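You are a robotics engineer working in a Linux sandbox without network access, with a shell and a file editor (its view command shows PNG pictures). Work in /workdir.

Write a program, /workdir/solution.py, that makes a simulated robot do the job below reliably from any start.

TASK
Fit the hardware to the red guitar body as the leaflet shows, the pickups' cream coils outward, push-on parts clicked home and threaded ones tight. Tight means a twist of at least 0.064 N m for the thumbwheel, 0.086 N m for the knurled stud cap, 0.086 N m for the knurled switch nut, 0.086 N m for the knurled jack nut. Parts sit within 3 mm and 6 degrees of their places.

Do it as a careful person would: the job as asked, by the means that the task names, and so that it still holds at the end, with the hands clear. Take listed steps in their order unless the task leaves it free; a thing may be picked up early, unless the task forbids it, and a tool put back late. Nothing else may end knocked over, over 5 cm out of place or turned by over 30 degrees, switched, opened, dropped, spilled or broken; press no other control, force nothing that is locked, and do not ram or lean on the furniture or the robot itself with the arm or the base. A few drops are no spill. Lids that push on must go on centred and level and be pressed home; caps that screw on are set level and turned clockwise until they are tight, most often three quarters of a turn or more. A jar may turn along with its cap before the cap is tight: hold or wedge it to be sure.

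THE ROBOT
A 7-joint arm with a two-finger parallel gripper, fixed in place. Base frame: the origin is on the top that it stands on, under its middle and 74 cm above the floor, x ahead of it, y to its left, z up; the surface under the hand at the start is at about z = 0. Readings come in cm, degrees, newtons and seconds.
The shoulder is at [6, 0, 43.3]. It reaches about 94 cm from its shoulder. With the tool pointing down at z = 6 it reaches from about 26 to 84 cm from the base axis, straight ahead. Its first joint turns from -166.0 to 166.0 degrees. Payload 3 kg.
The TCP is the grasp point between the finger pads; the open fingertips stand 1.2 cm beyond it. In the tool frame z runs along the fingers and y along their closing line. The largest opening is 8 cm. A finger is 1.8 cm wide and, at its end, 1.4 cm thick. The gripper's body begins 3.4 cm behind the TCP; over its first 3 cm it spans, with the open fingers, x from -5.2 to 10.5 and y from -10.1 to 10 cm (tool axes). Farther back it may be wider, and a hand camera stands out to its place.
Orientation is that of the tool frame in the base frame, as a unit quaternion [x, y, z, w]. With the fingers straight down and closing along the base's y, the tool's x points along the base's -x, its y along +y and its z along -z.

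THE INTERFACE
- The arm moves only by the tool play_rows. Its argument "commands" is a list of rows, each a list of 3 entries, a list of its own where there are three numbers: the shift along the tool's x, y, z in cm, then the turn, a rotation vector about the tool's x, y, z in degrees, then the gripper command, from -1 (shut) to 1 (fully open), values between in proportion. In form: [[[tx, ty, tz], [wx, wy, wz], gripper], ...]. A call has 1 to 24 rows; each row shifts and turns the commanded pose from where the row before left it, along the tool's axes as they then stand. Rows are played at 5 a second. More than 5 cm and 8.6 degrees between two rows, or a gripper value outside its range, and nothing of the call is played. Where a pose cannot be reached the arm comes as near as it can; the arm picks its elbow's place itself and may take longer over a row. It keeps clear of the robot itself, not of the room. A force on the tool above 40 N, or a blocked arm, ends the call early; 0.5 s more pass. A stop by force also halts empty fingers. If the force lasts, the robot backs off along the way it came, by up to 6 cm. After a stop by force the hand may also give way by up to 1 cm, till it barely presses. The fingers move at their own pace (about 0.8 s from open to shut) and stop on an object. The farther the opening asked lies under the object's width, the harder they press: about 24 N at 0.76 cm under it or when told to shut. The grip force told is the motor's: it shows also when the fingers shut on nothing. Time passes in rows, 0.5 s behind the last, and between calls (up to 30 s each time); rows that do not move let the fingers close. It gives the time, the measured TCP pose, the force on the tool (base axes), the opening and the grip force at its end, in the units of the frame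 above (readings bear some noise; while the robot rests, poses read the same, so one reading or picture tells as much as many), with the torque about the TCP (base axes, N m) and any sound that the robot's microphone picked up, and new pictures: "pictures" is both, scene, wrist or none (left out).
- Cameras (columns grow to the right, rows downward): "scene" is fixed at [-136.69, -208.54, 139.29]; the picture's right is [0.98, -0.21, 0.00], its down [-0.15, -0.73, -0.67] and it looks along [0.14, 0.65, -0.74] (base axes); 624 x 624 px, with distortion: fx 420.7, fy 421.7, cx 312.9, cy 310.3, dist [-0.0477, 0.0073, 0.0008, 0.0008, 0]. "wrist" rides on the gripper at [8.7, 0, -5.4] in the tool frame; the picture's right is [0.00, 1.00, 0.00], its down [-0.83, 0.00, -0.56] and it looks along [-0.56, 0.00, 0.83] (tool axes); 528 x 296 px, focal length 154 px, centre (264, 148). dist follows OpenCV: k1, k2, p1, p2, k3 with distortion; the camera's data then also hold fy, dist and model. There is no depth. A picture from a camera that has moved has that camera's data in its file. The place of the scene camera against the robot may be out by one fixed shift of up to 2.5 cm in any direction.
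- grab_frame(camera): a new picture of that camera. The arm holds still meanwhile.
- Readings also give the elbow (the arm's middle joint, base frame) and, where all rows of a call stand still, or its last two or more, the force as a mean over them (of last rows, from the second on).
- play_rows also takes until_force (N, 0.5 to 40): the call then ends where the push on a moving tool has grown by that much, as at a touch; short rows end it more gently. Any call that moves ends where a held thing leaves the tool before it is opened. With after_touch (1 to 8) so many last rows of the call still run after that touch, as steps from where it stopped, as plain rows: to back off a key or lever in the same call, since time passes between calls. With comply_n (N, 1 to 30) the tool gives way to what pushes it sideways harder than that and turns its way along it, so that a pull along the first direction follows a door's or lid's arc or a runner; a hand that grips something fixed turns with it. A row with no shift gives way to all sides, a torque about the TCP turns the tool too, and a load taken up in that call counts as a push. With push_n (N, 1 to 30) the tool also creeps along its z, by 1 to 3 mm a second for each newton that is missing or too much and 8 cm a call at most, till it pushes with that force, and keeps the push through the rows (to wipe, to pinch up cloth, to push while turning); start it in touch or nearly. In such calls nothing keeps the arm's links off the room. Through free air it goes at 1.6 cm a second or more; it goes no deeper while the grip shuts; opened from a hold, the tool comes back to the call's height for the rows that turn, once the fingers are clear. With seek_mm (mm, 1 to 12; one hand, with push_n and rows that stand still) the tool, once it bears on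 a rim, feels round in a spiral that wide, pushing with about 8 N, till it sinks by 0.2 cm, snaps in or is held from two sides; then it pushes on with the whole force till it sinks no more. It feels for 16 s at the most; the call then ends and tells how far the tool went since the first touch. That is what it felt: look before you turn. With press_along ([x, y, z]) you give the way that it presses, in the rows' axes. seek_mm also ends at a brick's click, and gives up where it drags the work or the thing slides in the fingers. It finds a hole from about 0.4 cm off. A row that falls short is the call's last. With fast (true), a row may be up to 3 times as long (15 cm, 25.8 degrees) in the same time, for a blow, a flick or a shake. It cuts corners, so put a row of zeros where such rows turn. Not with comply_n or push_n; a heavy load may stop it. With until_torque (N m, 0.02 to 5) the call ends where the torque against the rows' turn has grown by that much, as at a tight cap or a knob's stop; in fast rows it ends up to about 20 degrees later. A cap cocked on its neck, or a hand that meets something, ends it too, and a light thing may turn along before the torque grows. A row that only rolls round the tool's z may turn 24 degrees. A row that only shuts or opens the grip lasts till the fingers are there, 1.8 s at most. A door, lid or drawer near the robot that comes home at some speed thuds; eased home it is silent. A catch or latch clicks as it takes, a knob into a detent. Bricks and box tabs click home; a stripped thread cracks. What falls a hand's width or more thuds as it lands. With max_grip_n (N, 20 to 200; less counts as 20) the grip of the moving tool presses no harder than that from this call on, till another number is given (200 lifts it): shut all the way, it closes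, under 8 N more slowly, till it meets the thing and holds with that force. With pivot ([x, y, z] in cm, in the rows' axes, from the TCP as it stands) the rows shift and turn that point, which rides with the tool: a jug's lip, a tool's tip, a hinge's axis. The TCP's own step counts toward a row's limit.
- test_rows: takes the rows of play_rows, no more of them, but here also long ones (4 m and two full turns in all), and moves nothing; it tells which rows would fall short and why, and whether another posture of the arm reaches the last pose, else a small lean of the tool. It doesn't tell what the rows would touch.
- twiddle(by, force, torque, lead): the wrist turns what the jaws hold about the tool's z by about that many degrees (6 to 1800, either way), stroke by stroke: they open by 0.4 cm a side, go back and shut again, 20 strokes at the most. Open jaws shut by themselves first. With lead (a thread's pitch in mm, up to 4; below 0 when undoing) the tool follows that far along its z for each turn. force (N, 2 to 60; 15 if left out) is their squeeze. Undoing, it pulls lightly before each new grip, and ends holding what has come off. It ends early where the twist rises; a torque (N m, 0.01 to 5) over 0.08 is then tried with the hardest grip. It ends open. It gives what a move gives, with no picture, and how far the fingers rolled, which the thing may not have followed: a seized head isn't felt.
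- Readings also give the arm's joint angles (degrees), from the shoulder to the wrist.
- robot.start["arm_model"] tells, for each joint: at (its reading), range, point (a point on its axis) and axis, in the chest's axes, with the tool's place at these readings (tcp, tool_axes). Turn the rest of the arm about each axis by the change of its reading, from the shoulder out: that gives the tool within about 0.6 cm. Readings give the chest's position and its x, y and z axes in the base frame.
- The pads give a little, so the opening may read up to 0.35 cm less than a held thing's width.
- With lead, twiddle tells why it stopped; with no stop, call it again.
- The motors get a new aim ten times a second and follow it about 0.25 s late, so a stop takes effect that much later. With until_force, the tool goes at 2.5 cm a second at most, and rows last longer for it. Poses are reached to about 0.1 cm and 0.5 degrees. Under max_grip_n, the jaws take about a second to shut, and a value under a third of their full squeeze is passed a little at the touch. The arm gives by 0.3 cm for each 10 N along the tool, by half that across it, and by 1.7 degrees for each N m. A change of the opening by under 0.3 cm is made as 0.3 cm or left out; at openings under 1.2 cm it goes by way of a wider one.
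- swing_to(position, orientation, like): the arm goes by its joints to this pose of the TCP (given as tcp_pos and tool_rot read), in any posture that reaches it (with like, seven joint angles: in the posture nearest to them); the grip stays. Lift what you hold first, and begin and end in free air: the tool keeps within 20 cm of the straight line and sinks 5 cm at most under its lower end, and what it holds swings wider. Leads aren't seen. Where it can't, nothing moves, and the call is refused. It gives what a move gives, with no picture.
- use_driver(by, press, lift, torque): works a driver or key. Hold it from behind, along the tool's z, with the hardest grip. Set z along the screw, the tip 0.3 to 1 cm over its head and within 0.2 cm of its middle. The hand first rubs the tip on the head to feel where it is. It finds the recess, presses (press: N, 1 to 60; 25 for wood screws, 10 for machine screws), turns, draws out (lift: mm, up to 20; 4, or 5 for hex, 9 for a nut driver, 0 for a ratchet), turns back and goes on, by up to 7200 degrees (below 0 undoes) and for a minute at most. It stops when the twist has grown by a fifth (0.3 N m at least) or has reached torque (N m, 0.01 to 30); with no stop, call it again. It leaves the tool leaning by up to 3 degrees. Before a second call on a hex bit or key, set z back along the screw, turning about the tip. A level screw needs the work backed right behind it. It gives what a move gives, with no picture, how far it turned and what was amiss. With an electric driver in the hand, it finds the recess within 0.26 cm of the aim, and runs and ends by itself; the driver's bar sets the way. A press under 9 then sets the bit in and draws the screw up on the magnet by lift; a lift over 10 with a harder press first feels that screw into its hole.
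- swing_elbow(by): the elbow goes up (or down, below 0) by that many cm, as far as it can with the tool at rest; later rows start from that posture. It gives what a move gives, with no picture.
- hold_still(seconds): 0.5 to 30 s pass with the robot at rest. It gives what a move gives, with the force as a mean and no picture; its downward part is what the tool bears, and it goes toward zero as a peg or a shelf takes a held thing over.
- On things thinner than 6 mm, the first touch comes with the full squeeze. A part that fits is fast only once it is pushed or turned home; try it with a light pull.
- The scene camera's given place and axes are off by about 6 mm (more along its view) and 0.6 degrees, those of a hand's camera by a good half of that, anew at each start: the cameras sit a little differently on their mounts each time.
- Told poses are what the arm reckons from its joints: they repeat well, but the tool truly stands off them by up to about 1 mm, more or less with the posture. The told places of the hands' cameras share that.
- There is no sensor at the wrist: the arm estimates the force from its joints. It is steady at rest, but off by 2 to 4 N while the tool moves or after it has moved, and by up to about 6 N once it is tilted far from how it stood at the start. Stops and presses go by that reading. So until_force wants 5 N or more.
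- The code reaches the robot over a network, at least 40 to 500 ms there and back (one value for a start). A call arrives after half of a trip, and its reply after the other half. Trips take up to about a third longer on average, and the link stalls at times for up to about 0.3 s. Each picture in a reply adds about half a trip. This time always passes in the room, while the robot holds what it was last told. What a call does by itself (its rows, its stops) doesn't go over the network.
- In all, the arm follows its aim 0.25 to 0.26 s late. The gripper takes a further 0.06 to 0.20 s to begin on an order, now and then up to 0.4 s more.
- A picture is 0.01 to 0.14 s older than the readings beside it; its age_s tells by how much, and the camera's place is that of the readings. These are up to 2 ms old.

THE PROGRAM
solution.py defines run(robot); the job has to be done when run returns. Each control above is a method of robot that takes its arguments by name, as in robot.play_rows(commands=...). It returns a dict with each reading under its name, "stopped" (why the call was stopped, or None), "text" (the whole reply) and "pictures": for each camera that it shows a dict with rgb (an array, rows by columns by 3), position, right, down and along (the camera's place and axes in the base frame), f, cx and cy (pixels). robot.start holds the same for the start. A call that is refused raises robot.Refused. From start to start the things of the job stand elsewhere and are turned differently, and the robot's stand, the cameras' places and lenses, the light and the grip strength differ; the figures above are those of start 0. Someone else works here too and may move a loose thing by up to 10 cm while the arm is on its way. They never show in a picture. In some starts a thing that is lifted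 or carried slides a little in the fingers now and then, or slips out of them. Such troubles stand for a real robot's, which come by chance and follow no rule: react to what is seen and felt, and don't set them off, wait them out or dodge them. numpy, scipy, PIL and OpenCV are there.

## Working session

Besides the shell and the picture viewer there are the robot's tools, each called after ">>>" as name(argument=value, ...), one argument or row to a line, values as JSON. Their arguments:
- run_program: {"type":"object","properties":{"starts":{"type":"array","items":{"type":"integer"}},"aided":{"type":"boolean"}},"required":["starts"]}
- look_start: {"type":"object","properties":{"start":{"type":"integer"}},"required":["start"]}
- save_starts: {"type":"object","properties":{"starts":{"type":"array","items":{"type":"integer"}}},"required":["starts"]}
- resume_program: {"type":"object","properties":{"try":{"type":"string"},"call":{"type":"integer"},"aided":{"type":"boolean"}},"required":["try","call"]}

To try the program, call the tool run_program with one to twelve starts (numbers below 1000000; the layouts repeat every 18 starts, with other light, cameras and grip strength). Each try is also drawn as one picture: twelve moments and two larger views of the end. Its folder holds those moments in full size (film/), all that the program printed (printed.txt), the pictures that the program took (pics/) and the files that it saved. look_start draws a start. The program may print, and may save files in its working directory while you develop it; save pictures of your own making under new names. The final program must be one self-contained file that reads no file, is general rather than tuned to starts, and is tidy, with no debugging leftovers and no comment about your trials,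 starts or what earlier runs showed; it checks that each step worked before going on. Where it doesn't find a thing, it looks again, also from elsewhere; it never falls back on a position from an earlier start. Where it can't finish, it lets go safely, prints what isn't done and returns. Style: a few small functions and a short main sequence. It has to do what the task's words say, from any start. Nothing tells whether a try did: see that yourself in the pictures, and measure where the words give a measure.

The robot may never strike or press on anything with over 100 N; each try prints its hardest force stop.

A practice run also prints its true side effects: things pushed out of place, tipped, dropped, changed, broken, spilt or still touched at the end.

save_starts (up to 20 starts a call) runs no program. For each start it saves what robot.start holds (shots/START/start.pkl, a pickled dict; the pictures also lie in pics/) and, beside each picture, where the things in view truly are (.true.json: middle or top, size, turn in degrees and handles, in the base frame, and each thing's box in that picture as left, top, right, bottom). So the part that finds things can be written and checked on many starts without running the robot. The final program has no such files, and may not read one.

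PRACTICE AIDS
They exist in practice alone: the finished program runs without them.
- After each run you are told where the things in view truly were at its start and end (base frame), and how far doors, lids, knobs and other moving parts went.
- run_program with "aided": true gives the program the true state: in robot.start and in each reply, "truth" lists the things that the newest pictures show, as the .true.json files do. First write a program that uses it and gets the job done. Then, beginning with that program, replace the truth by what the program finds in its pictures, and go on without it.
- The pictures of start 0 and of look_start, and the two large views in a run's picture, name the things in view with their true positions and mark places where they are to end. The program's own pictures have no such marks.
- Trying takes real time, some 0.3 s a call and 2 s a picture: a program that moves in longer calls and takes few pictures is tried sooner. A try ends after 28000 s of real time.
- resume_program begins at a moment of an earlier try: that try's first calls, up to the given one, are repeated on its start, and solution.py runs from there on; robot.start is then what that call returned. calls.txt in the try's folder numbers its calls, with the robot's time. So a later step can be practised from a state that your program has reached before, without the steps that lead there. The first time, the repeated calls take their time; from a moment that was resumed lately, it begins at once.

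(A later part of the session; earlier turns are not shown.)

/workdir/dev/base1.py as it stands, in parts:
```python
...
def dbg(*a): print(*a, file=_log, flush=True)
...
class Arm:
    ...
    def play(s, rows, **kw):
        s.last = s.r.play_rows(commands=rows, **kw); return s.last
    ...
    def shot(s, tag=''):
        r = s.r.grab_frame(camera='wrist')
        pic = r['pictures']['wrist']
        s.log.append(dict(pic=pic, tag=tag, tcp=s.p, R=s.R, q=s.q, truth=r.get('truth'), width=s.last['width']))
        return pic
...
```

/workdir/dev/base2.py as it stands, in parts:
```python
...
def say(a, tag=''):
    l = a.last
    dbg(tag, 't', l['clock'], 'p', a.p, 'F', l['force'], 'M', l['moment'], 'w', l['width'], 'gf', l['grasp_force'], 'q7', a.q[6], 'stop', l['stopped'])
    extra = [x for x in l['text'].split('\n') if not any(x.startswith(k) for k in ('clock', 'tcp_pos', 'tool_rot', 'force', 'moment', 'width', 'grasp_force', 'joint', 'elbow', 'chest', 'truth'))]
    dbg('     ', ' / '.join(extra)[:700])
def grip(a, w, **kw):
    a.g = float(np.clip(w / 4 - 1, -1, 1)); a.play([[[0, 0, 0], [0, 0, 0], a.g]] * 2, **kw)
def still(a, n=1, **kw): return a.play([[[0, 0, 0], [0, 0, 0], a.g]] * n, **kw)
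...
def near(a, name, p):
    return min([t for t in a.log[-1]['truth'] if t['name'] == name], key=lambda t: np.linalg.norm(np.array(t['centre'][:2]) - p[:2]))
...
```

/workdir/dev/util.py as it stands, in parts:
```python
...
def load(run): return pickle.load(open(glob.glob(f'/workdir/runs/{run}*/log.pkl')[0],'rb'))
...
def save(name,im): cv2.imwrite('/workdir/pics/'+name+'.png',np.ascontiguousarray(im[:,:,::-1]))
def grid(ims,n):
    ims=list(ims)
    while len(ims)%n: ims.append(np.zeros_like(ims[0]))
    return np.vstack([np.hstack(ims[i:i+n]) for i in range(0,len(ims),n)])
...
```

```bash
cd /workdir; cat runs/009_start14/dbg.txt; cat runs/009_start14/calls.txt | tail -8; cd dev; python -c "
from util import *
L=load('009')
save('a',grid([cv2.resize(l['pic']['rgb'][110:270,144:384],None,fx=2,fy=2,interpolation=cv2.INTER_CUBIC) for l in L],3))"
```

```text
swing [58. 22. 14.] [ 22.93  31.82   0.   122.65  -0.    25.52   0.  ] -> [ 23.4  31.9  -0.4 122.6   0.4  25.6  -0.4] [58.03 22.   13.99] 1.8 None
over t 5.7 p [57.94 22.    2.48] F [-1.7, -1.4, -0.7] M [0.07, -0.27, 0.01] w 0.0 gf 21.5 q7 -0.2 stop None
      
stopped stopped in row 11: the force on the tool changed by as much as was asked; the commanded pose now lies on the row's line, as far along as the tool got
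touch t 8.6 p [57.92 22.01  1.21] F [-2.3, -1.3, 0.1] M [-0.01, -0.49, 0.29] w 0.0 gf 21.7 q7 -0.2 stop stopped in row 11: the force on the tool changed by as much as was asked; the commanded pose now lies on the row's line, as far along as the tool got
      stopped in row 11: the force on the tool changed by as much as was asked; the commanded pose now lies on the row's line, as far along as the tool got
still t 9.7 p [57.92 22.    1.21] F [-2.1, -1.0, -0.3] M [-0.02, -0.5, 0.3] w 0.0 gf 22.1 q7 -0.2 stop None
      mean force: [-2.09, -1.11, -0.21]
deeper t 10.6 p [57.92 22.01  1.21] F [-3.8, -2.0, 4.2] M [-0.06, -0.46, 0.3] w 0.0 gf 21.6 q7 -0.1 stop None
      
up t 11.4 p [57.87 22.    2.  ] F [-1.8, 0.3, -2.0] M [0.08, -0.29, 0.06] w 0.0 gf 21.6 q7 -0.1 stop None
      
swing [53.31 -5.07 14.  ] [ -6.12  23.01   0.   140.45  -0.    16.54   0.  ] -> [ -6.   23.1  -0.1 140.4  -0.7  16.6   0.7] [53.34 -5.08 14.  ] 2.5 None
over t 17.7 p [53.33 -5.08  6.77] F [-1.8, -0.8, -1.4] M [-0.07, -0.37, -0.01] w 0.0 gf 22.1 q7 0.0 stop None
      
stopped stopped in row 12: the force on the tool changed by as much as was asked; the commanded pose now lies on the row's line, as far along as the tool got
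touch t 20.8 p [53.34 -5.13  5.4 ] F [-1.7, -0.8, -0.2] M [0.0, -0.44, 0.01] w 0.0 gf 21.6 q7 0.0 stop stopped in row 12: the force on the tool changed by as much as was asked; the commanded pose now lies on the row's line, as far along as the tool got
      stopped in row 12: the force on the tool changed by as much as was asked; the commanded pose now lies on the row's line, as far along as the tool got
still t 21.9 p [53.34 -5.13  5.4 ] F [-1.7, -0.9, -0.5] M [0.01, -0.44, 0.02] w 0.0 gf 21.8 q7 0.0 stop None
      mean force: [-1.7, -0.8, -0.36]
deeper t 22.7 p [53.35 -5.13  5.4 ] F [-3.3, -0.6, 4.7] M [-0.01, -0.4, 0.01] w 0.0 gf 22.0 q7 0.0 stop None
      
up t 23.6 p [53.28 -5.13  6.14] F [-1.0, -0.8, -1.6] M [0.11, -0.48, 0.21] w 0.0 gf 22.1 q7 0.0 stop None
      
swing [36.79 -8.11 14.  ] [ 17.14  12.68 -19.11 164.45  49.35   5.44 -36.  ] -> [ 16.   12.4 -18.2 164.7  48.4   5.1 -35.3] [36.8  -8.11 14.06] 2.0 None
over t 28.9 p [36.78 -8.16  6.72] F [-0.1, 0.3, -0.8] M [-0.16, -0.1, 0.15] w 0.0 gf 22.4 q7 -88.4 stop None
      
stopped stopped in row 11: the force on the tool changed by as much as was asked; the commanded pose now lies on the row's line, as far along as the tool got
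touch t 31.7 p [36.82 -8.13  5.4 ] F [-1.7, 0.6, 0.7] M [-0.22, -0.23, 0.21] w 0.0 gf 22.1 q7 -93.8 stop stopped in row 11: the force on the tool changed by as much as was asked; the commanded pose now lies on the row's line, as far along as the tool got
      stopped in row 11: the force on the tool changed by as much as was asked; the commanded pose now lies on the row's line, as far along as the tool got
still t 32.8 p [36.83 -8.13  5.4 ] F [-1.5, 0.7, -0.4] M [-0.24, -0.25, 0.21] w 0.0 gf 21.8 q7 -93.9 stop None
      mean force: [-1.5, 0.68, -0.22]
deeper t 33.7 p [36.83 -8.13  5.4 ] F [-1.2, 1.0, 6.9] M [-0.21, -0.18, 0.2] w 0.0 gf 21.8 q7 -93.8 stop None
      
up t 34.5 p [36.79 -8.13  6.21] F [-1.6, 0.0, -1.3] M [0.11, -0.32, 0.08] w 0.0 gf 21.9 q7 -90.7 stop None
      
swing [61.9 16.6 14. ] [ 16.54  33.86  -0.   118.63   0.    27.51   0.  ] -> [ 16.8  33.9  -0.2 118.4   0.1  27.8   0.3] [61.91 16.66 14.  ] 2.2 None
at t 42.1 p [61.88 16.58  2.6 ] F [-2.0, -0.7, -1.4] M [0.09, -0.34, 0.17] w 3.2 gf 0.1 q7 -0.2 stop None
      
grip t 43.6 p [61.89 16.59  2.62] F [-2.1, -0.7, -1.4] M [0.09, -0.35, 0.17] w 1.68 gf 31.9 q7 -0.2 stop None
      mean force: [-1.99, -0.68, -1.38]
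lift t 44.4 p [61.86 16.6   5.63] F [-2.0, 0.3, -1.9] M [-0.08, -0.5, -0.06] w 1.68 gf 31.4 q7 -0.2 stop None
      
{'name': 'thumbwheel', 'centre': [61.9, 16.6, 5.0], 'size': [1.8, 1.8, 0.4], 'yaw': -135.0, 'tilt': 1, 'foot_top_z': [4.7, 5.2]}
swing [40.51  1.29 14.  ] [  2.14  12.29  -0.   163.65   0.     4.06   0.  ] -> [  1.9  12.3   0.4 163.6   1.3   4.3  -1.1] [40.47  1.26 13.97] 2.2 None
hover t 49.8 p [40.51  1.25  7.74] F [-1.3, -0.4, -1.4] M [-0.13, -0.26, 0.05] w 1.68 gf 31.9 q7 -1.0 stop None
      
{'name': 'thumbwheel', 'centre': [40.5, 1.3, 7.0], 'size': [1.8, 1.8, 0.4], 'yaw': -149.0, 'tilt': 1, 'foot_top_z': [6.8, 7.3]} [40.51  1.29  6.2 ]
stopped stopped in row 14: the force on the tool changed by as much as was asked; the commanded pose now lies on the row's line, as far along as the tool got
touch t 53.5 p [40.53  1.29  6.05] F [-2.1, -1.5, -1.2] M [-0.08, -0.54, 0.14] w 1.7 gf 32.3 q7 -0.9 stop stopped in row 14: the force on the tool changed by as much as was asked; the commanded pose now lies on the row's line, as far along as the tool got
      stopped in row 14: the force on the tool changed by as much as was asked; the commanded pose now lies on the row's line, as far along as the tool got
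{'name': 'thumbwheel', 'centre': [40.5, 1.3, 5.3], 'size': [1.8, 1.8, 0.4], 'yaw': -148.0, 'tilt': 0, 'foot_top_z': [5.1, 5.5]} [40.51  1.29  6.2 ]
35 44.6 s grab_frame
36 45.8 s play_rows
37 48.0 s swing_to
38 49.0 s play_rows
39 49.8 s play_rows
40 50.0 s grab_frame
41 53.5 s play_rows
42 53.6 s grab_frame
```

View /workdir/pics/a.png

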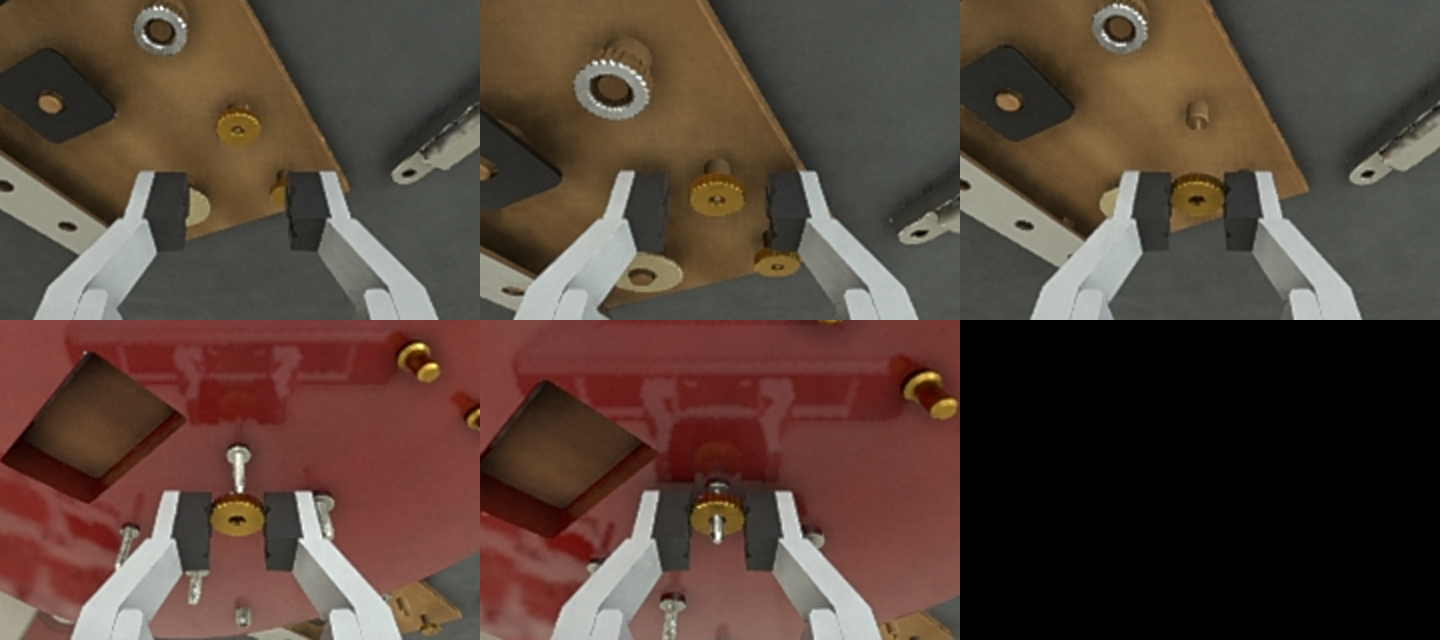

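```bash
cd /workdir; cat dev/base1.py dev/base2.py > solution.py; cat >> solution.py <<'E'
def run(robot):
    a = Arm(robot); a.g = -1
    try:
        a.last = robot.hold_still(seconds=.5)
        still(a, 3, push_n=5); say(a, 'push')
        for i in range(3):
            a.play([[[0, 0, 0], [0, 0, 12], -1]] * 3, push_n=5, until_torque=.1); say(a, 'roll'); a.shot(); dbg(near(a, 'thumbwheel', a.p))
        for i in range(4):
            a.last = robot.twiddle(by=360, force=20, torque=.075, lead=1.0); say(a, 'twiddle'); a.shot(); dbg(near(a, 'thumbwheel', a.p))
    finally:
        a.save()
E
```

```text
(no output)
```

>>> resume_program(
  try="009_start14",
  call=41,
  aided=true,
)

```text
start 14: the program ran to its end; ended at 173 s after 16 calls; force stops 0; side effects: none; picture: runs/010_start14/film.png
truly, at the start (base frame, cm): guitar body middle [39.1, -5.6, 3.2], turned -133.0 degrees; pickup middle [6.1, -18.3, 1.2], turned 144.0 degrees; pickup middle [-10.9, -16.3, 1.2], turned -44.0 degrees; tailpiece middle [59.6, 27.0, 0.7], turned 169.0 degrees; saddle bridge middle [40.3, 27.9, 0.7], turned -15.0 degrees; control plate middle [70.0, 8.5, 1.8], turned -135.0 degrees; switch disc middle [68.2, 15.2, 1.8], turned -135.0 degrees; jack plate middle [62.6, 9.5, 1.8], turned -135.0 degrees; pickup ring middle [21.1, -32.7, 2.1], turned -47.0 degrees; pickup ring middle [25.1, -37.0, 2.1], turned -47.0 degrees; knurled stud cap middle [49.5, 28.7, 0.6], turned -33.0 degrees; knurled stud cap middle [43.7, 37.3, 0.6], turned 21.0 degrees; knurled jack nut middle [58.3, 13.1, 2.0], turned -135.0 degrees; parts board middle [66.1, 12.4, 1.1], turned -135.0 degrees
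truly, at the end (base frame, cm): guitar body middle [39.1, -5.6, 3.2], turned -133.0 degrees; pickup middle [6.1, -18.3, 1.2], turned 144.0 degrees; pickup middle [-10.9, -16.3, 1.2], turned -44.0 degrees; pickup ring middle [21.1, -32.7, 2.1], turned -47.0 degrees; pickup ring middle [25.1, -37.0, 2.1], turned -47.0 degrees; thumbwheel middle [40.5, 1.3, 5.0], turned 125.0 degrees; volume knob middle [8.3, -28.3, 0.7], turned 167.0 degrees; volume knob middle [3.0, -30.1, 0.7], turned -11.0 degrees; parts board middle [66.1, 12.4, 1.1], turned -135.0 degrees; leaflet middle [59.9, -27.3, 13.3], turned -134.0 degrees; parts board middle [21.4, -33.0, 1.1], turned -137.0 degrees
```

```bash
cd /workdir; cat runs/010_start14/dbg.txt; ls runs/010_start14
```

```text
push t 55.9 p [40.54  1.3   6.06] F [-3.4, -1.4, 5.2] M [0.05, -0.44, 0.18] w 1.7 gf 31.7 q7 -1.0 stop None
      mean force: [-3.29, -1.41, 4.54]
roll t 57.1 p [40.54  1.28  6.05] F [-4.7, -1.0, 4.4] M [0.08, -0.31, 0.11] w 1.7 gf 31.9 q7 21.4 stop None
      
{'name': 'thumbwheel', 'centre': [40.5, 1.3, 5.3], 'size': [1.8, 1.8, 0.4], 'yaw': 177.0, 'tilt': 0, 'foot_top_z': [5.1, 5.5]}
roll t 58.6 p [40.52  1.26  6.04] F [-3.2, -3.2, 3.8] M [0.14, -0.46, 0.07] w 1.7 gf 31.7 q7 43.4 stop None
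      
{'name': 'thumbwheel', 'centre': [40.5, 1.3, 5.3], 'size': [1.8, 1.8, 0.4], 'yaw': 141.0, 'tilt': 0, 'foot_top_z': [5.1, 5.5]}
roll t 60.1 p [40.5   1.26  6.03] F [-2.3, -1.0, 0.4] M [-0.05, -0.45, 0.0] w 1.7 gf 31.6 q7 57.0 stop stopped in row 3: the torque grew by the amount asked; the commanded pose is now the measured one
      stopped in row 3: the torque grew by the amount asked; the commanded pose is now the measured one
{'name': 'thumbwheel', 'centre': [40.5, 1.3, 5.3], 'size': [1.8, 1.8, 0.4], 'yaw': 118.0, 'tilt': 0, 'foot_top_z': [5.1, 5.5]}
twiddle t 87.7 p [40.49  1.27  5.98] F [-2.8, -0.2, -1.1] M [0.19, -0.4, 0.01] w 2.82 gf 0.0 q7 55.2 stop None
      mean force: [-2.75, -0.11, -1.16] / fingers rolled: 360.0 / strokes: 3
{'name': 'thumbwheel', 'centre': [40.5, 1.3, 5.2], 'size': [1.8, 1.8, 0.4], 'yaw': 120.0, 'tilt': 0, 'foot_top_z': [5.0, 5.4]}
twiddle t 115.5 p [40.49  1.3   5.93] F [-2.4, -0.1, -2.2] M [0.17, -0.23, -0.09] w 2.81 gf 0.2 q7 54.0 stop None
      mean force: [-2.43, 0.04, -2.11] / fingers rolled: 360.0 / strokes: 3
{'name': 'thumbwheel', 'centre': [40.5, 1.3, 5.2], 'size': [1.8, 1.8, 0.4], 'yaw': 122.0, 'tilt': 0, 'foot_top_z': [5.0, 5.4]}
twiddle t 144.2 p [40.48  1.27  5.85] F [-1.8, 0.4, -0.8] M [-0.07, -0.44, 0.22] w 2.81 gf 0.0 q7 49.3 stop None
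      mean force: [-1.75, 0.38, -0.82] / fingers rolled: 360.0 / strokes: 4
{'name': 'thumbwheel', 'centre': [40.5, 1.3, 5.1], 'size': [1.8, 1.8, 0.4], 'yaw': 123.0, 'tilt': 0, 'foot_top_z': [4.9, 5.3]}
twiddle t 173.0 p [40.46  1.34  5.78] F [-1.7, 0.1, -2.3] M [0.01, -0.45, 0.08] w 2.81 gf 0.0 q7 54.1 stop None
      mean force: [-1.58, 0.17, -2.33] / fingers rolled: 360.0 / strokes: 4
{'name': 'thumbwheel', 'centre': [40.5, 1.3, 5.0], 'size': [1.8, 1.8, 0.4], 'yaw': 125.0, 'tilt': 0, 'foot_top_z': [4.8, 5.2]}
calls.txt
dbg.txt
film
film.png
log.pkl
pics
printed.txt
solution.py
```

```bash
cd /workdir; cat dev/base1.py dev/base2.py > solution.py; cat >> solution.py <<'E'
def run(robot):
    a = Arm(robot); a.g = -1
    try:
        for i in range(3):
            t0=time.time()
            a.last = robot.twiddle(by=1800, force=20, torque=.075, lead=0.7); say(a, 'twiddle'); dbg(time.time()-t0, {k:v for k,v in a.last.items() if k not in('pictures','truth')}); a.shot(); dbg(near(a, 'thumbwheel', a.p))
        a.last = robot.twiddle(by=180, force=20, torque=.1, lead=0.7); say(a, 'twiddle'); a.shot(); dbg(near(a, 'thumbwheel', a.p))
    finally:
        a.save()
E
```

```text
(no output)
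```

>>> resume_program(
  try="010_start14",
  call=57,
  aided=true,
)

```text
start 14: the program ran to its end; ended at 265 s after 8 calls; force stops 0; side effects: none; picture: runs/011_start14/film.png
truly, at the start (base frame, cm): guitar body middle [39.1, -5.6, 3.2], turned -133.0 degrees; pickup middle [6.1, -18.3, 1.2], turned 144.0 degrees; pickup middle [-10.9, -16.3, 1.2], turned -44.0 degrees; tailpiece middle [59.6, 27.0, 0.7], turned 169.0 degrees; saddle bridge middle [40.3, 27.9, 0.7], turned -15.0 degrees; control plate middle [70.0, 8.5, 1.8], turned -135.0 degrees; switch disc middle [68.2, 15.2, 1.8], turned -135.0 degrees; jack plate middle [62.6, 9.5, 1.8], turned -135.0 degrees; pickup ring middle [21.1, -32.7, 2.1], turned -47.0 degrees; pickup ring middle [25.1, -37.0, 2.1], turned -47.0 degrees; knurled stud cap middle [49.5, 28.7, 0.6], turned -33.0 degrees; knurled stud cap middle [43.7, 37.3, 0.6], turned 21.0 degrees; knurled jack nut middle [58.3, 13.1, 2.0], turned -135.0 degrees; parts board middle [66.1, 12.4, 1.1], turned -135.0 degrees
truly, at the end (base frame, cm): guitar body middle [39.1, -5.6, 3.2], turned -133.0 degrees; pickup middle [6.1, -18.3, 1.2], turned 144.0 degrees; pickup middle [-10.9, -16.3, 1.2], turned -44.0 degrees; tailpiece middle [59.6, 27.0, 0.7], turned 169.0 degrees; control plate middle [70.0, 8.5, 1.8], turned -135.0 degrees; switch disc middle [68.2, 15.2, 1.8], turned -135.0 degrees; jack plate middle [62.6, 9.5, 1.8], turned -135.0 degrees; pickup ring middle [21.1, -32.7, 2.1], turned -47.0 degrees; pickup ring middle [25.1, -37.0, 2.1], turned -47.0 degrees; thumbwheel middle [65.4, 20.1, 1.9], turned -135.0 degrees; thumbwheel middle [40.5, 1.3, 4.9], turned -148.0 degrees; parts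 board middle [66.1, 12.4, 1.1], turned -135.0 degrees; leaflet middle [59.9, -27.3, 13.3], turned -134.0 degrees; parts board middle [21.4, -33.0, 1.1], turned -137.0 degrees
```

```bash
cd /workdir; cat runs/011_start14/dbg.txt; tail -3 runs/010_start14/calls.txt
```

```text
twiddle t 228.5 p [40.44  1.27  5.62] F [-0.5, -0.3, -1.6] M [-0.05, -0.4, 0.09] w 2.82 gf 0.0 q7 -4.0 stop the twist at the wrist rose to the torque asked for
      mean force: [-0.53, -0.25, -1.54] / fingers rolled: 624.0 / strokes: 7 / stopped: the twist at the wrist rose to the torque asked for
53.584503412246704 {'stopped': 'the twist at the wrist rose to the torque asked for', 'text': 'clock: 228.5\ntcp_pos: [40.44, 1.27, 5.62]\ntool_rot: [-0.021, 1.0, 0.005, 0.009]\nforce: [-0.5, -0.3, -1.6]\nmean force: [-0.53, -0.25, -1.54]\nmoment: [-0.05, -0.4, 0.09]\nwidth: 2.82\ngrasp_force: 0.0\njoint angles: [0.0, 32.8, 2.4, 157.5, 3.8, -11.3, -4.0]\nelbow: [29.99, 0.41, 65.4]\nchest position: [0.01, 0.01, 43.3]\nchest axes: [[1.0, 0.0, 0.0], [0.0, 1.0, 0.0], [0.0, 0.0, 1.0]]\nfingers rolled: 624.0\nstrokes: 7\nstopped: the twist at the wrist rose to the torque asked for', 'clock': 228.5, 'tcp_pos': [40.44, 1.27, 5.62], 'tool_rot': [-0.021, 1.0, 0.005, 0.009], 'force': [-0.5, -0.3, -1.6], 'mean force': [-0.53, -0.25, -1.54], 'moment': [-0.05, -0.4, 0.09], 'width': 2.82, 'grasp_force': 0.0, 'joint angles': [0.0, 32.8, 2.4, 157.5, 3.8, -11.3, -4.0], 'elbow': [29.99, 0.41, 65.4], 'chest position': [0.01, 0.01, 43.3], 'chest axes': [[1.0, 0.0, 0.0], [0.0, 1.0, 0.0], [0.0, 0.0, 1.0]], 'fingers rolled': 624.0, 'strokes': 7}
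{'name': 'thumbwheel', 'centre': [40.5, 1.3, 4.9], 'size': [1.8, 1.8, 0.4], 'yaw': -142.0, 'tilt': 0, 'foot_top_z': [4.7, 5.1]}
twiddle t 240.1 p [40.42  1.27  5.6 ] F [-0.7, 0.3, -1.8] M [-0.11, -0.31, 0.29] w 2.81 gf 0.1 q7 -1.4 stop the twist at the wrist rose to the torque asked for
      mean force: [-0.67, 0.32, -1.76] / fingers rolled: 2.0 / strokes: 2 / stopped: the twist at the wrist rose to the torque asked for
9.200823545455933 {'stopped': 'the twist at the wrist rose to the torque asked for', 'text': 'clock: 240.1\ntcp_pos: [40.42, 1.27, 5.6]\ntool_rot: [0.014, 1.0, 0.003, 0.009]\nforce: [-0.7, 0.3, -1.8]\nmean force: [-0.67, 0.32, -1.76]\nmoment: [-0.11, -0.31, 0.29]\nwidth: 2.81\ngrasp_force: 0.1\njoint angles: [0.4, 32.8, 2.7, 157.5, 5.7, -11.4, -1.4]\nelbow: [30.1, 0.5, 65.4]\nchest position: [0.01, 0.01, 43.3]\nchest axes: [[1.0, 0.0, 0.0], [0.0, 1.0, 0.0], [0.0, 0.0, 1.0]]\nfingers rolled: 2.0\nstrokes: 2\nstopped: the twist at the wrist rose to the torque asked for', 'clock': 240.1, 'tcp_pos': [40.42, 1.27, 5.6], 'tool_rot': [0.014, 1.0, 0.003, 0.009], 'force': [-0.7, 0.3, -1.8], 'mean force': [-0.67, 0.32, -1.76], 'moment': [-0.11, -0.31, 0.29], 'width': 2.81, 'grasp_force': 0.1, 'joint angles': [0.4, 32.8, 2.7, 157.5, 5.7, -11.4, -1.4], 'elbow': [30.1, 0.5, 65.4], 'chest position': [0.01, 0.01, 43.3], 'chest axes': [[1.0, 0.0, 0.0], [0.0, 1.0, 0.0], [0.0, 0.0, 1.0]], 'fingers rolled': 2.0, 'strokes': 2}
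{'name': 'thumbwheel', 'centre': [40.5, 1.3, 4.9], 'size': [1.8, 1.8, 0.4], 'yaw': -144.0, 'tilt': 0, 'foot_top_z': [4.7, 5.1]}
twiddle t 252.2 p [40.43  1.28  5.58] F [-0.3, -0.3, -2.1] M [0.0, -0.27, 0.29] w 2.81 gf 0.0 q7 0.9 stop the twist at the wrist rose to the torque asked for
      mean force: [-0.22, -0.32, -2.15] / fingers rolled: 2.0 / strokes: 2 / stopped: the twist at the wrist rose to the torque asked for
9.946908712387085 {'stopped': 'the twist at the wrist rose to the torque asked for', 'text': 'clock: 252.2\ntcp_pos: [40.43, 1.28, 5.58]\ntool_rot: [0.044, 0.999, 0.003, 0.01]\nforce: [-0.3, -0.3, -2.1]\nmean force: [-0.22, -0.32, -2.15]\nmoment: [0.0, -0.27, 0.29]\nwidth: 2.81\ngrasp_force: 0.0\njoint angles: [0.5, 32.9, 3.1, 157.5, 7.3, -11.6, 0.9]\nelbow: [30.11, 0.6, 65.31]\nchest position: [0.01, 0.01, 43.3]\nchest axes: [[1.0, 0.0, 0.0], [0.0, 1.0, 0.0], [0.0, 0.0, 1.0]]\nfingers rolled: 2.0\nstrokes: 2\nstopped: the twist at the wrist rose to the torque asked for', 'clock': 252.2, 'tcp_pos': [40.43, 1.28, 5.58], 'tool_rot': [0.044, 0.999, 0.003, 0.01], 'force': [-0.3, -0.3, -2.1], 'mean force': [-0.22, -0.32, -2.15], 'moment': [0.0, -0.27, 0.29], 'width': 2.81, 'grasp_force': 0.0, 'joint angles': [0.5, 32.9, 3.1, 157.5, 7.3, -11.6, 0.9], 'elbow': [30.11, 0.6, 65.31], 'chest position': [0.01, 0.01, 43.3], 'chest axes': [[1.0, 0.0, 0.0], [0.0, 1.0, 0.0], [0.0, 0.0, 1.0]], 'fingers rolled': 2.0, 'strokes': 2}
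{'name': 'thumbwheel', 'centre': [40.5, 1.3, 4.9], 'size': [1.8, 1.8, 0.4], 'yaw': -146.0, 'tilt': 0, 'foot_top_z': [4.7, 5.1]}
twiddle t 264.8 p [40.46  1.28  5.57] F [-2.7, 0.4, -1.8] M [0.03, -0.71, 0.17] w 2.72 gf 0.0 q7 12.3 stop the twist at the wrist rose to the torque asked for
      mean force: [-2.65, 0.35, -1.74] / fingers rolled: 2.0 / strokes: 2 / stopped: the twist at the wrist rose to the torque asked for
{'name': 'thumbwheel', 'centre': [40.5, 1.3, 4.9], 'size': [1.8, 1.8, 0.4], 'yaw': -148.0, 'tilt': 0, 'foot_top_z': [4.7, 5.1]}
55 144.3 s grab_frame
56 173.0 s twiddle
57 173.1 s grab_frame
```

```bash
cd /workdir; cat dev/base1.py dev/base2.py > solution.py; cat >> solution.py <<'E'
def run(robot):
    a = Arm(robot); a.g = -1
    def tw(**k):
        a.last = robot.twiddle(**k); a.shot(); dbg(k, a.last['clock'], a.p, a.last['text'].split('\n')[12:], near(a, 'thumbwheel', a.p)['yaw'])
    try:
        for t in (.04, .055, .07, .08, .1): tw(by=-20, force=20, torque=t, lead=-0.7)
        for t in (.1, .13, .16, .2, .25, .3, .4, .5): tw(by=200, force=20, torque=t, lead=0.7)
    finally:
        a.save()
E
```

```text
(no output)
```

>>> resume_program(
  try="011_start14",
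  call=59,
  aided=true,
)

```text
start 14: the program ran to its end; ended at 438 s after 26 calls; force stops 0; side effects: none; picture: runs/012_start14/film.png
truly, at the start (base frame, cm): guitar body middle [39.1, -5.6, 3.2], turned -133.0 degrees; pickup middle [6.1, -18.3, 1.2], turned 144.0 degrees; pickup middle [-10.9, -16.3, 1.2], turned -44.0 degrees; tailpiece middle [59.6, 27.0, 0.7], turned 169.0 degrees; saddle bridge middle [40.3, 27.9, 0.7], turned -15.0 degrees; control plate middle [70.0, 8.5, 1.8], turned -135.0 degrees; switch disc middle [68.2, 15.2, 1.8], turned -135.0 degrees; jack plate middle [62.6, 9.5, 1.8], turned -135.0 degrees; pickup ring middle [21.1, -32.7, 2.1], turned -47.0 degrees; pickup ring middle [25.1, -37.0, 2.1], turned -47.0 degrees; knurled stud cap middle [49.5, 28.7, 0.6], turned -33.0 degrees; knurled stud cap middle [43.7, 37.3, 0.6], turned 21.0 degrees; knurled jack nut middle [58.3, 13.1, 2.0], turned -135.0 degrees; parts board middle [66.1, 12.4, 1.1], turned -135.0 degrees
truly, at the end (base frame, cm): guitar body middle [39.1, -5.6, 3.2], turned -133.0 degrees; pickup middle [6.1, -18.3, 1.2], turned 144.0 degrees; pickup middle [-10.9, -16.3, 1.2], turned -44.0 degrees; saddle bridge middle [40.3, 27.9, 0.7], turned -15.0 degrees; pickup ring middle [21.1, -32.7, 2.1], turned -47.0 degrees; pickup ring middle [25.1, -37.0, 2.1], turned -47.0 degrees; thumbwheel middle [40.5, 1.3, 4.9], turned -149.0 degrees; knurled stud cap middle [43.7, 37.3, 0.6], turned 21.0 degrees; volume knob middle [8.3, -28.3, 0.7], turned 167.0 degrees; volume knob middle [3.0, -30.1, 0.7], turned -11.0 degrees; parts board middle [66.1, 12.4, 1.1], turned -135.0 degrees; leaflet middle [59.9, -27.3, 13.3], turned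 -134.0 degrees; parts board middle [21.4, -33.0, 1.1], turned -137.0 degrees
```

```bash
cd /workdir; cat runs/012_start14/dbg.txt
```

```text
{'by': -20, 'force': 20, 'torque': 0.04, 'lead': -0.7} 239.9 [40.45  1.29  5.61] ['fingers rolled: 0.0', 'strokes: 2', 'stopped: the twist at the wrist rose to the torque asked for'] -140.0
{'by': -20, 'force': 20, 'torque': 0.055, 'lead': -0.7} 251.9 [40.45  1.29  5.6 ] ['fingers rolled: -2.0', 'strokes: 2', 'stopped: the twist at the wrist rose to the torque asked for'] -137.0
{'by': -20, 'force': 20, 'torque': 0.07, 'lead': -0.7} 264.6 [40.46  1.29  5.58] ['fingers rolled: -20.0', 'strokes: 2'] -118.0
{'by': -20, 'force': 20, 'torque': 0.08, 'lead': -0.7} 270.4 [40.46  1.3   5.58] ['fingers rolled: -20.0', 'strokes: 1'] -98.0
{'by': -20, 'force': 20, 'torque': 0.1, 'lead': -0.7} 275.6 [40.45  1.31  5.58] ['fingers rolled: -20.0', 'strokes: 1'] -78.0
{'by': 200, 'force': 20, 'torque': 0.1, 'lead': 0.7} 292.8 [40.49  1.27  5.52] ['fingers rolled: 134.0', 'strokes: 3', 'stopped: the twist at the wrist rose to the torque asked for'] -147.0
{'by': 200, 'force': 20, 'torque': 0.13, 'lead': 0.7} 303.5 [40.45  1.26  5.62] ['fingers rolled: 200.0', 'strokes: 2'] -149.0
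{'by': 200, 'force': 20, 'torque': 0.16, 'lead': 0.7} 336.3 [40.47  1.33  5.74] ['fingers rolled: 200.0', 'strokes: 4'] -149.0
{'by': 200, 'force': 20, 'torque': 0.2, 'lead': 0.7} 356.0 [40.49  1.28  5.78] ['fingers rolled: 200.0', 'strokes: 3'] -149.0
{'by': 200, 'force': 20, 'torque': 0.25, 'lead': 0.7} 382.3 [40.51  1.35  5.84] ['fingers rolled: 200.0', 'strokes: 4'] -149.0
{'by': 200, 'force': 20, 'torque': 0.3, 'lead': 0.7} 401.7 [40.36  1.25  5.94] ['fingers rolled: 200.0', 'strokes: 3'] -149.0
{'by': 200, 'force': 20, 'torque': 0.4, 'lead': 0.7} 419.4 [40.35  1.31  6.  ] ['fingers rolled: 200.0', 'strokes: 3'] -149.0
{'by': 200, 'force': 20, 'torque': 0.5, 'lead': 0.7} 437.2 [40.3   1.25  6.11] ['fingers rolled: 200.0', 'strokes: 2'] -149.0
```

```bash
cd /workdir; cat dev/base1.py dev/base2.py > solution.py; cat >> solution.py <<'E'
def run(robot):
    a = Arm(robot); a.g = -1
    def tw(**k):
        a.last = robot.twiddle(**k); a.shot(); dbg(k, a.last['clock'], a.p, a.last['text'].split('\n')[12:], near(a, 'thumbwheel', a.p)['yaw'])
    try:
        for w in (1.7,1.4,1,0):
            grip(a, w, max_grip_n=200); say(a,f'grip{w}')
        grip(a, 0, max_grip_n=60); say(a,f'grip60')
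        grip(a, 0, max_grip_n=20); say(a,f'grip20')
        grip(a, 0, max_grip_n=200); say(a,f'grip200')
        for t in (.1, .115, .13, .16, .2): tw(by=60, force=60, torque=t, lead=0.7)
    finally:
        a.save()
E
```

```text
(no output)
```

>>> resume_program(
  try="011_start14",
  call=59,
  aided=true,
)

```text
start 14: the program ran to its end; ended at 296 s after 17 calls; force stops 0; side effects: none; picture: runs/013_start14/film.png
truly, at the start (base frame, cm): guitar body middle [39.1, -5.6, 3.2], turned -133.0 degrees; pickup middle [6.1, -18.3, 1.2], turned 144.0 degrees; pickup middle [-10.9, -16.3, 1.2], turned -44.0 degrees; tailpiece middle [59.6, 27.0, 0.7], turned 169.0 degrees; saddle bridge middle [40.3, 27.9, 0.7], turned -15.0 degrees; control plate middle [70.0, 8.5, 1.8], turned -135.0 degrees; switch disc middle [68.2, 15.2, 1.8], turned -135.0 degrees; jack plate middle [62.6, 9.5, 1.8], turned -135.0 degrees; pickup ring middle [21.1, -32.7, 2.1], turned -47.0 degrees; pickup ring middle [25.1, -37.0, 2.1], turned -47.0 degrees; knurled stud cap middle [49.5, 28.7, 0.6], turned -33.0 degrees; knurled stud cap middle [43.7, 37.3, 0.6], turned 21.0 degrees; knurled jack nut middle [58.3, 13.1, 2.0], turned -135.0 degrees; parts board middle [66.1, 12.4, 1.1], turned -135.0 degrees
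truly, at the end (base frame, cm): guitar body middle [39.1, -5.6, 3.2], turned -133.0 degrees; pickup middle [6.1, -18.3, 1.2], turned 144.0 degrees; pickup middle [-10.9, -16.3, 1.2], turned -44.0 degrees; pickup ring middle [21.1, -32.7, 2.1], turned -47.0 degrees; pickup ring middle [25.1, -37.0, 2.1], turned -47.0 degrees; thumbwheel middle [40.5, 1.3, 4.9], turned -149.0 degrees; volume knob middle [8.3, -28.3, 0.7], turned 167.0 degrees; volume knob middle [3.0, -30.1, 0.7], turned -11.0 degrees; parts board middle [66.1, 12.4, 1.1], turned -135.0 degrees; leaflet middle [59.9, -27.3, 13.3], turned -134.0 degrees; parts board middle [21.4, -33.0, 1.1], turned -137.0 degrees
```

```bash
cd /workdir; grep -v "mean force" runs/013_start14/dbg.txt
```

```text
grip1.7 t 230.0 p [40.43  1.29  5.62] F [-0.5, -0.3, -1.6] M [-0.01, -0.4, 0.06] w 1.68 gf 31.9 q7 -4.0 stop stopped in row 2: the held thing left the tool; the commanded pose is now the measured one
grip1.4 t 231.1 p [40.43  1.29  5.62] F [-0.5, -0.3, -1.2] M [-0.06, -0.41, 0.11] w 1.72 gf 20.4 q7 -4.0 stop None
grip1 t 232.2 p [40.43  1.29  5.62] F [-0.6, -0.4, -1.1] M [-0.03, -0.39, 0.05] w 1.68 gf 32.2 q7 -4.0 stop None
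grip0 t 233.2 p [40.43  1.29  5.62] F [-0.3, -0.3, -1.5] M [-0.04, -0.39, 0.05] w 1.68 gf 31.1 q7 -4.0 stop None
grip60 t 234.2 p [40.43  1.29  5.62] F [-0.4, -0.2, -1.4] M [-0.04, -0.39, 0.05] w 1.68 gf 32.1 q7 -4.0 stop None
grip20 t 235.3 p [40.43  1.29  5.62] F [-0.3, -0.1, -1.5] M [-0.08, -0.4, 0.11] w 1.72 gf 19.8 q7 -4.0 stop None
grip200 t 236.3 p [40.43  1.29  5.62] F [-0.4, -0.3, -1.6] M [-0.02, -0.39, 0.06] w 1.68 gf 31.9 q7 -4.0 stop None
{'by': 60, 'force': 60, 'torque': 0.1, 'lead': 0.7} 248.5 [40.43  1.29  5.61] ['fingers rolled: 2.0', 'strokes: 2', 'stopped: the twist at the wrist rose to the torque asked for'] -146.0
{'by': 60, 'force': 60, 'torque': 0.115, 'lead': 0.7} 261.1 [40.42  1.29  5.6 ] ['fingers rolled: 2.0', 'strokes: 2', 'stopped: the twist at the wrist rose to the torque asked for'] -147.0
{'by': 60, 'force': 60, 'torque': 0.13, 'lead': 0.7} 274.0 [40.42  1.3   5.58] ['fingers rolled: 2.0', 'strokes: 2', 'stopped: the twist at the wrist rose to the torque asked for'] -148.0
{'by': 60, 'force': 60, 'torque': 0.16, 'lead': 0.7} 287.0 [40.42  1.31  5.58] ['fingers rolled: 2.0', 'strokes: 2', 'stopped: the twist at the wrist rose to the torque asked for'] -149.0
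{'by': 60, 'force': 60, 'torque': 0.2, 'lead': 0.7} 295.1 [40.46  1.35  5.58] ['fingers rolled: 60.0', 'strokes: 1'] -149.0
```

```bash
cd /workdir
cd dev; python -c "
from util import *
L=load('008')
def z(i,k=2.2): return cv2.resize(L[i]['pic']['rgb'][50:190,144:384],None,fx=k,fy=k,interpolation=cv2.INTER_CUBIC)
save('a',grid([z(i) for i in (26,27,28,29,30,31,32,33,34,39,40,41,42,45,48)],3))
save('b',grid([cv2.resize(L[i]['pic']['rgb'][:230],None,fx=1.5,fy=1.5,interpolation=cv2.INTER_CUBIC) for i in (22,23,24,25,35,36,37,38)],2))
"
```

```text
(no output)
```

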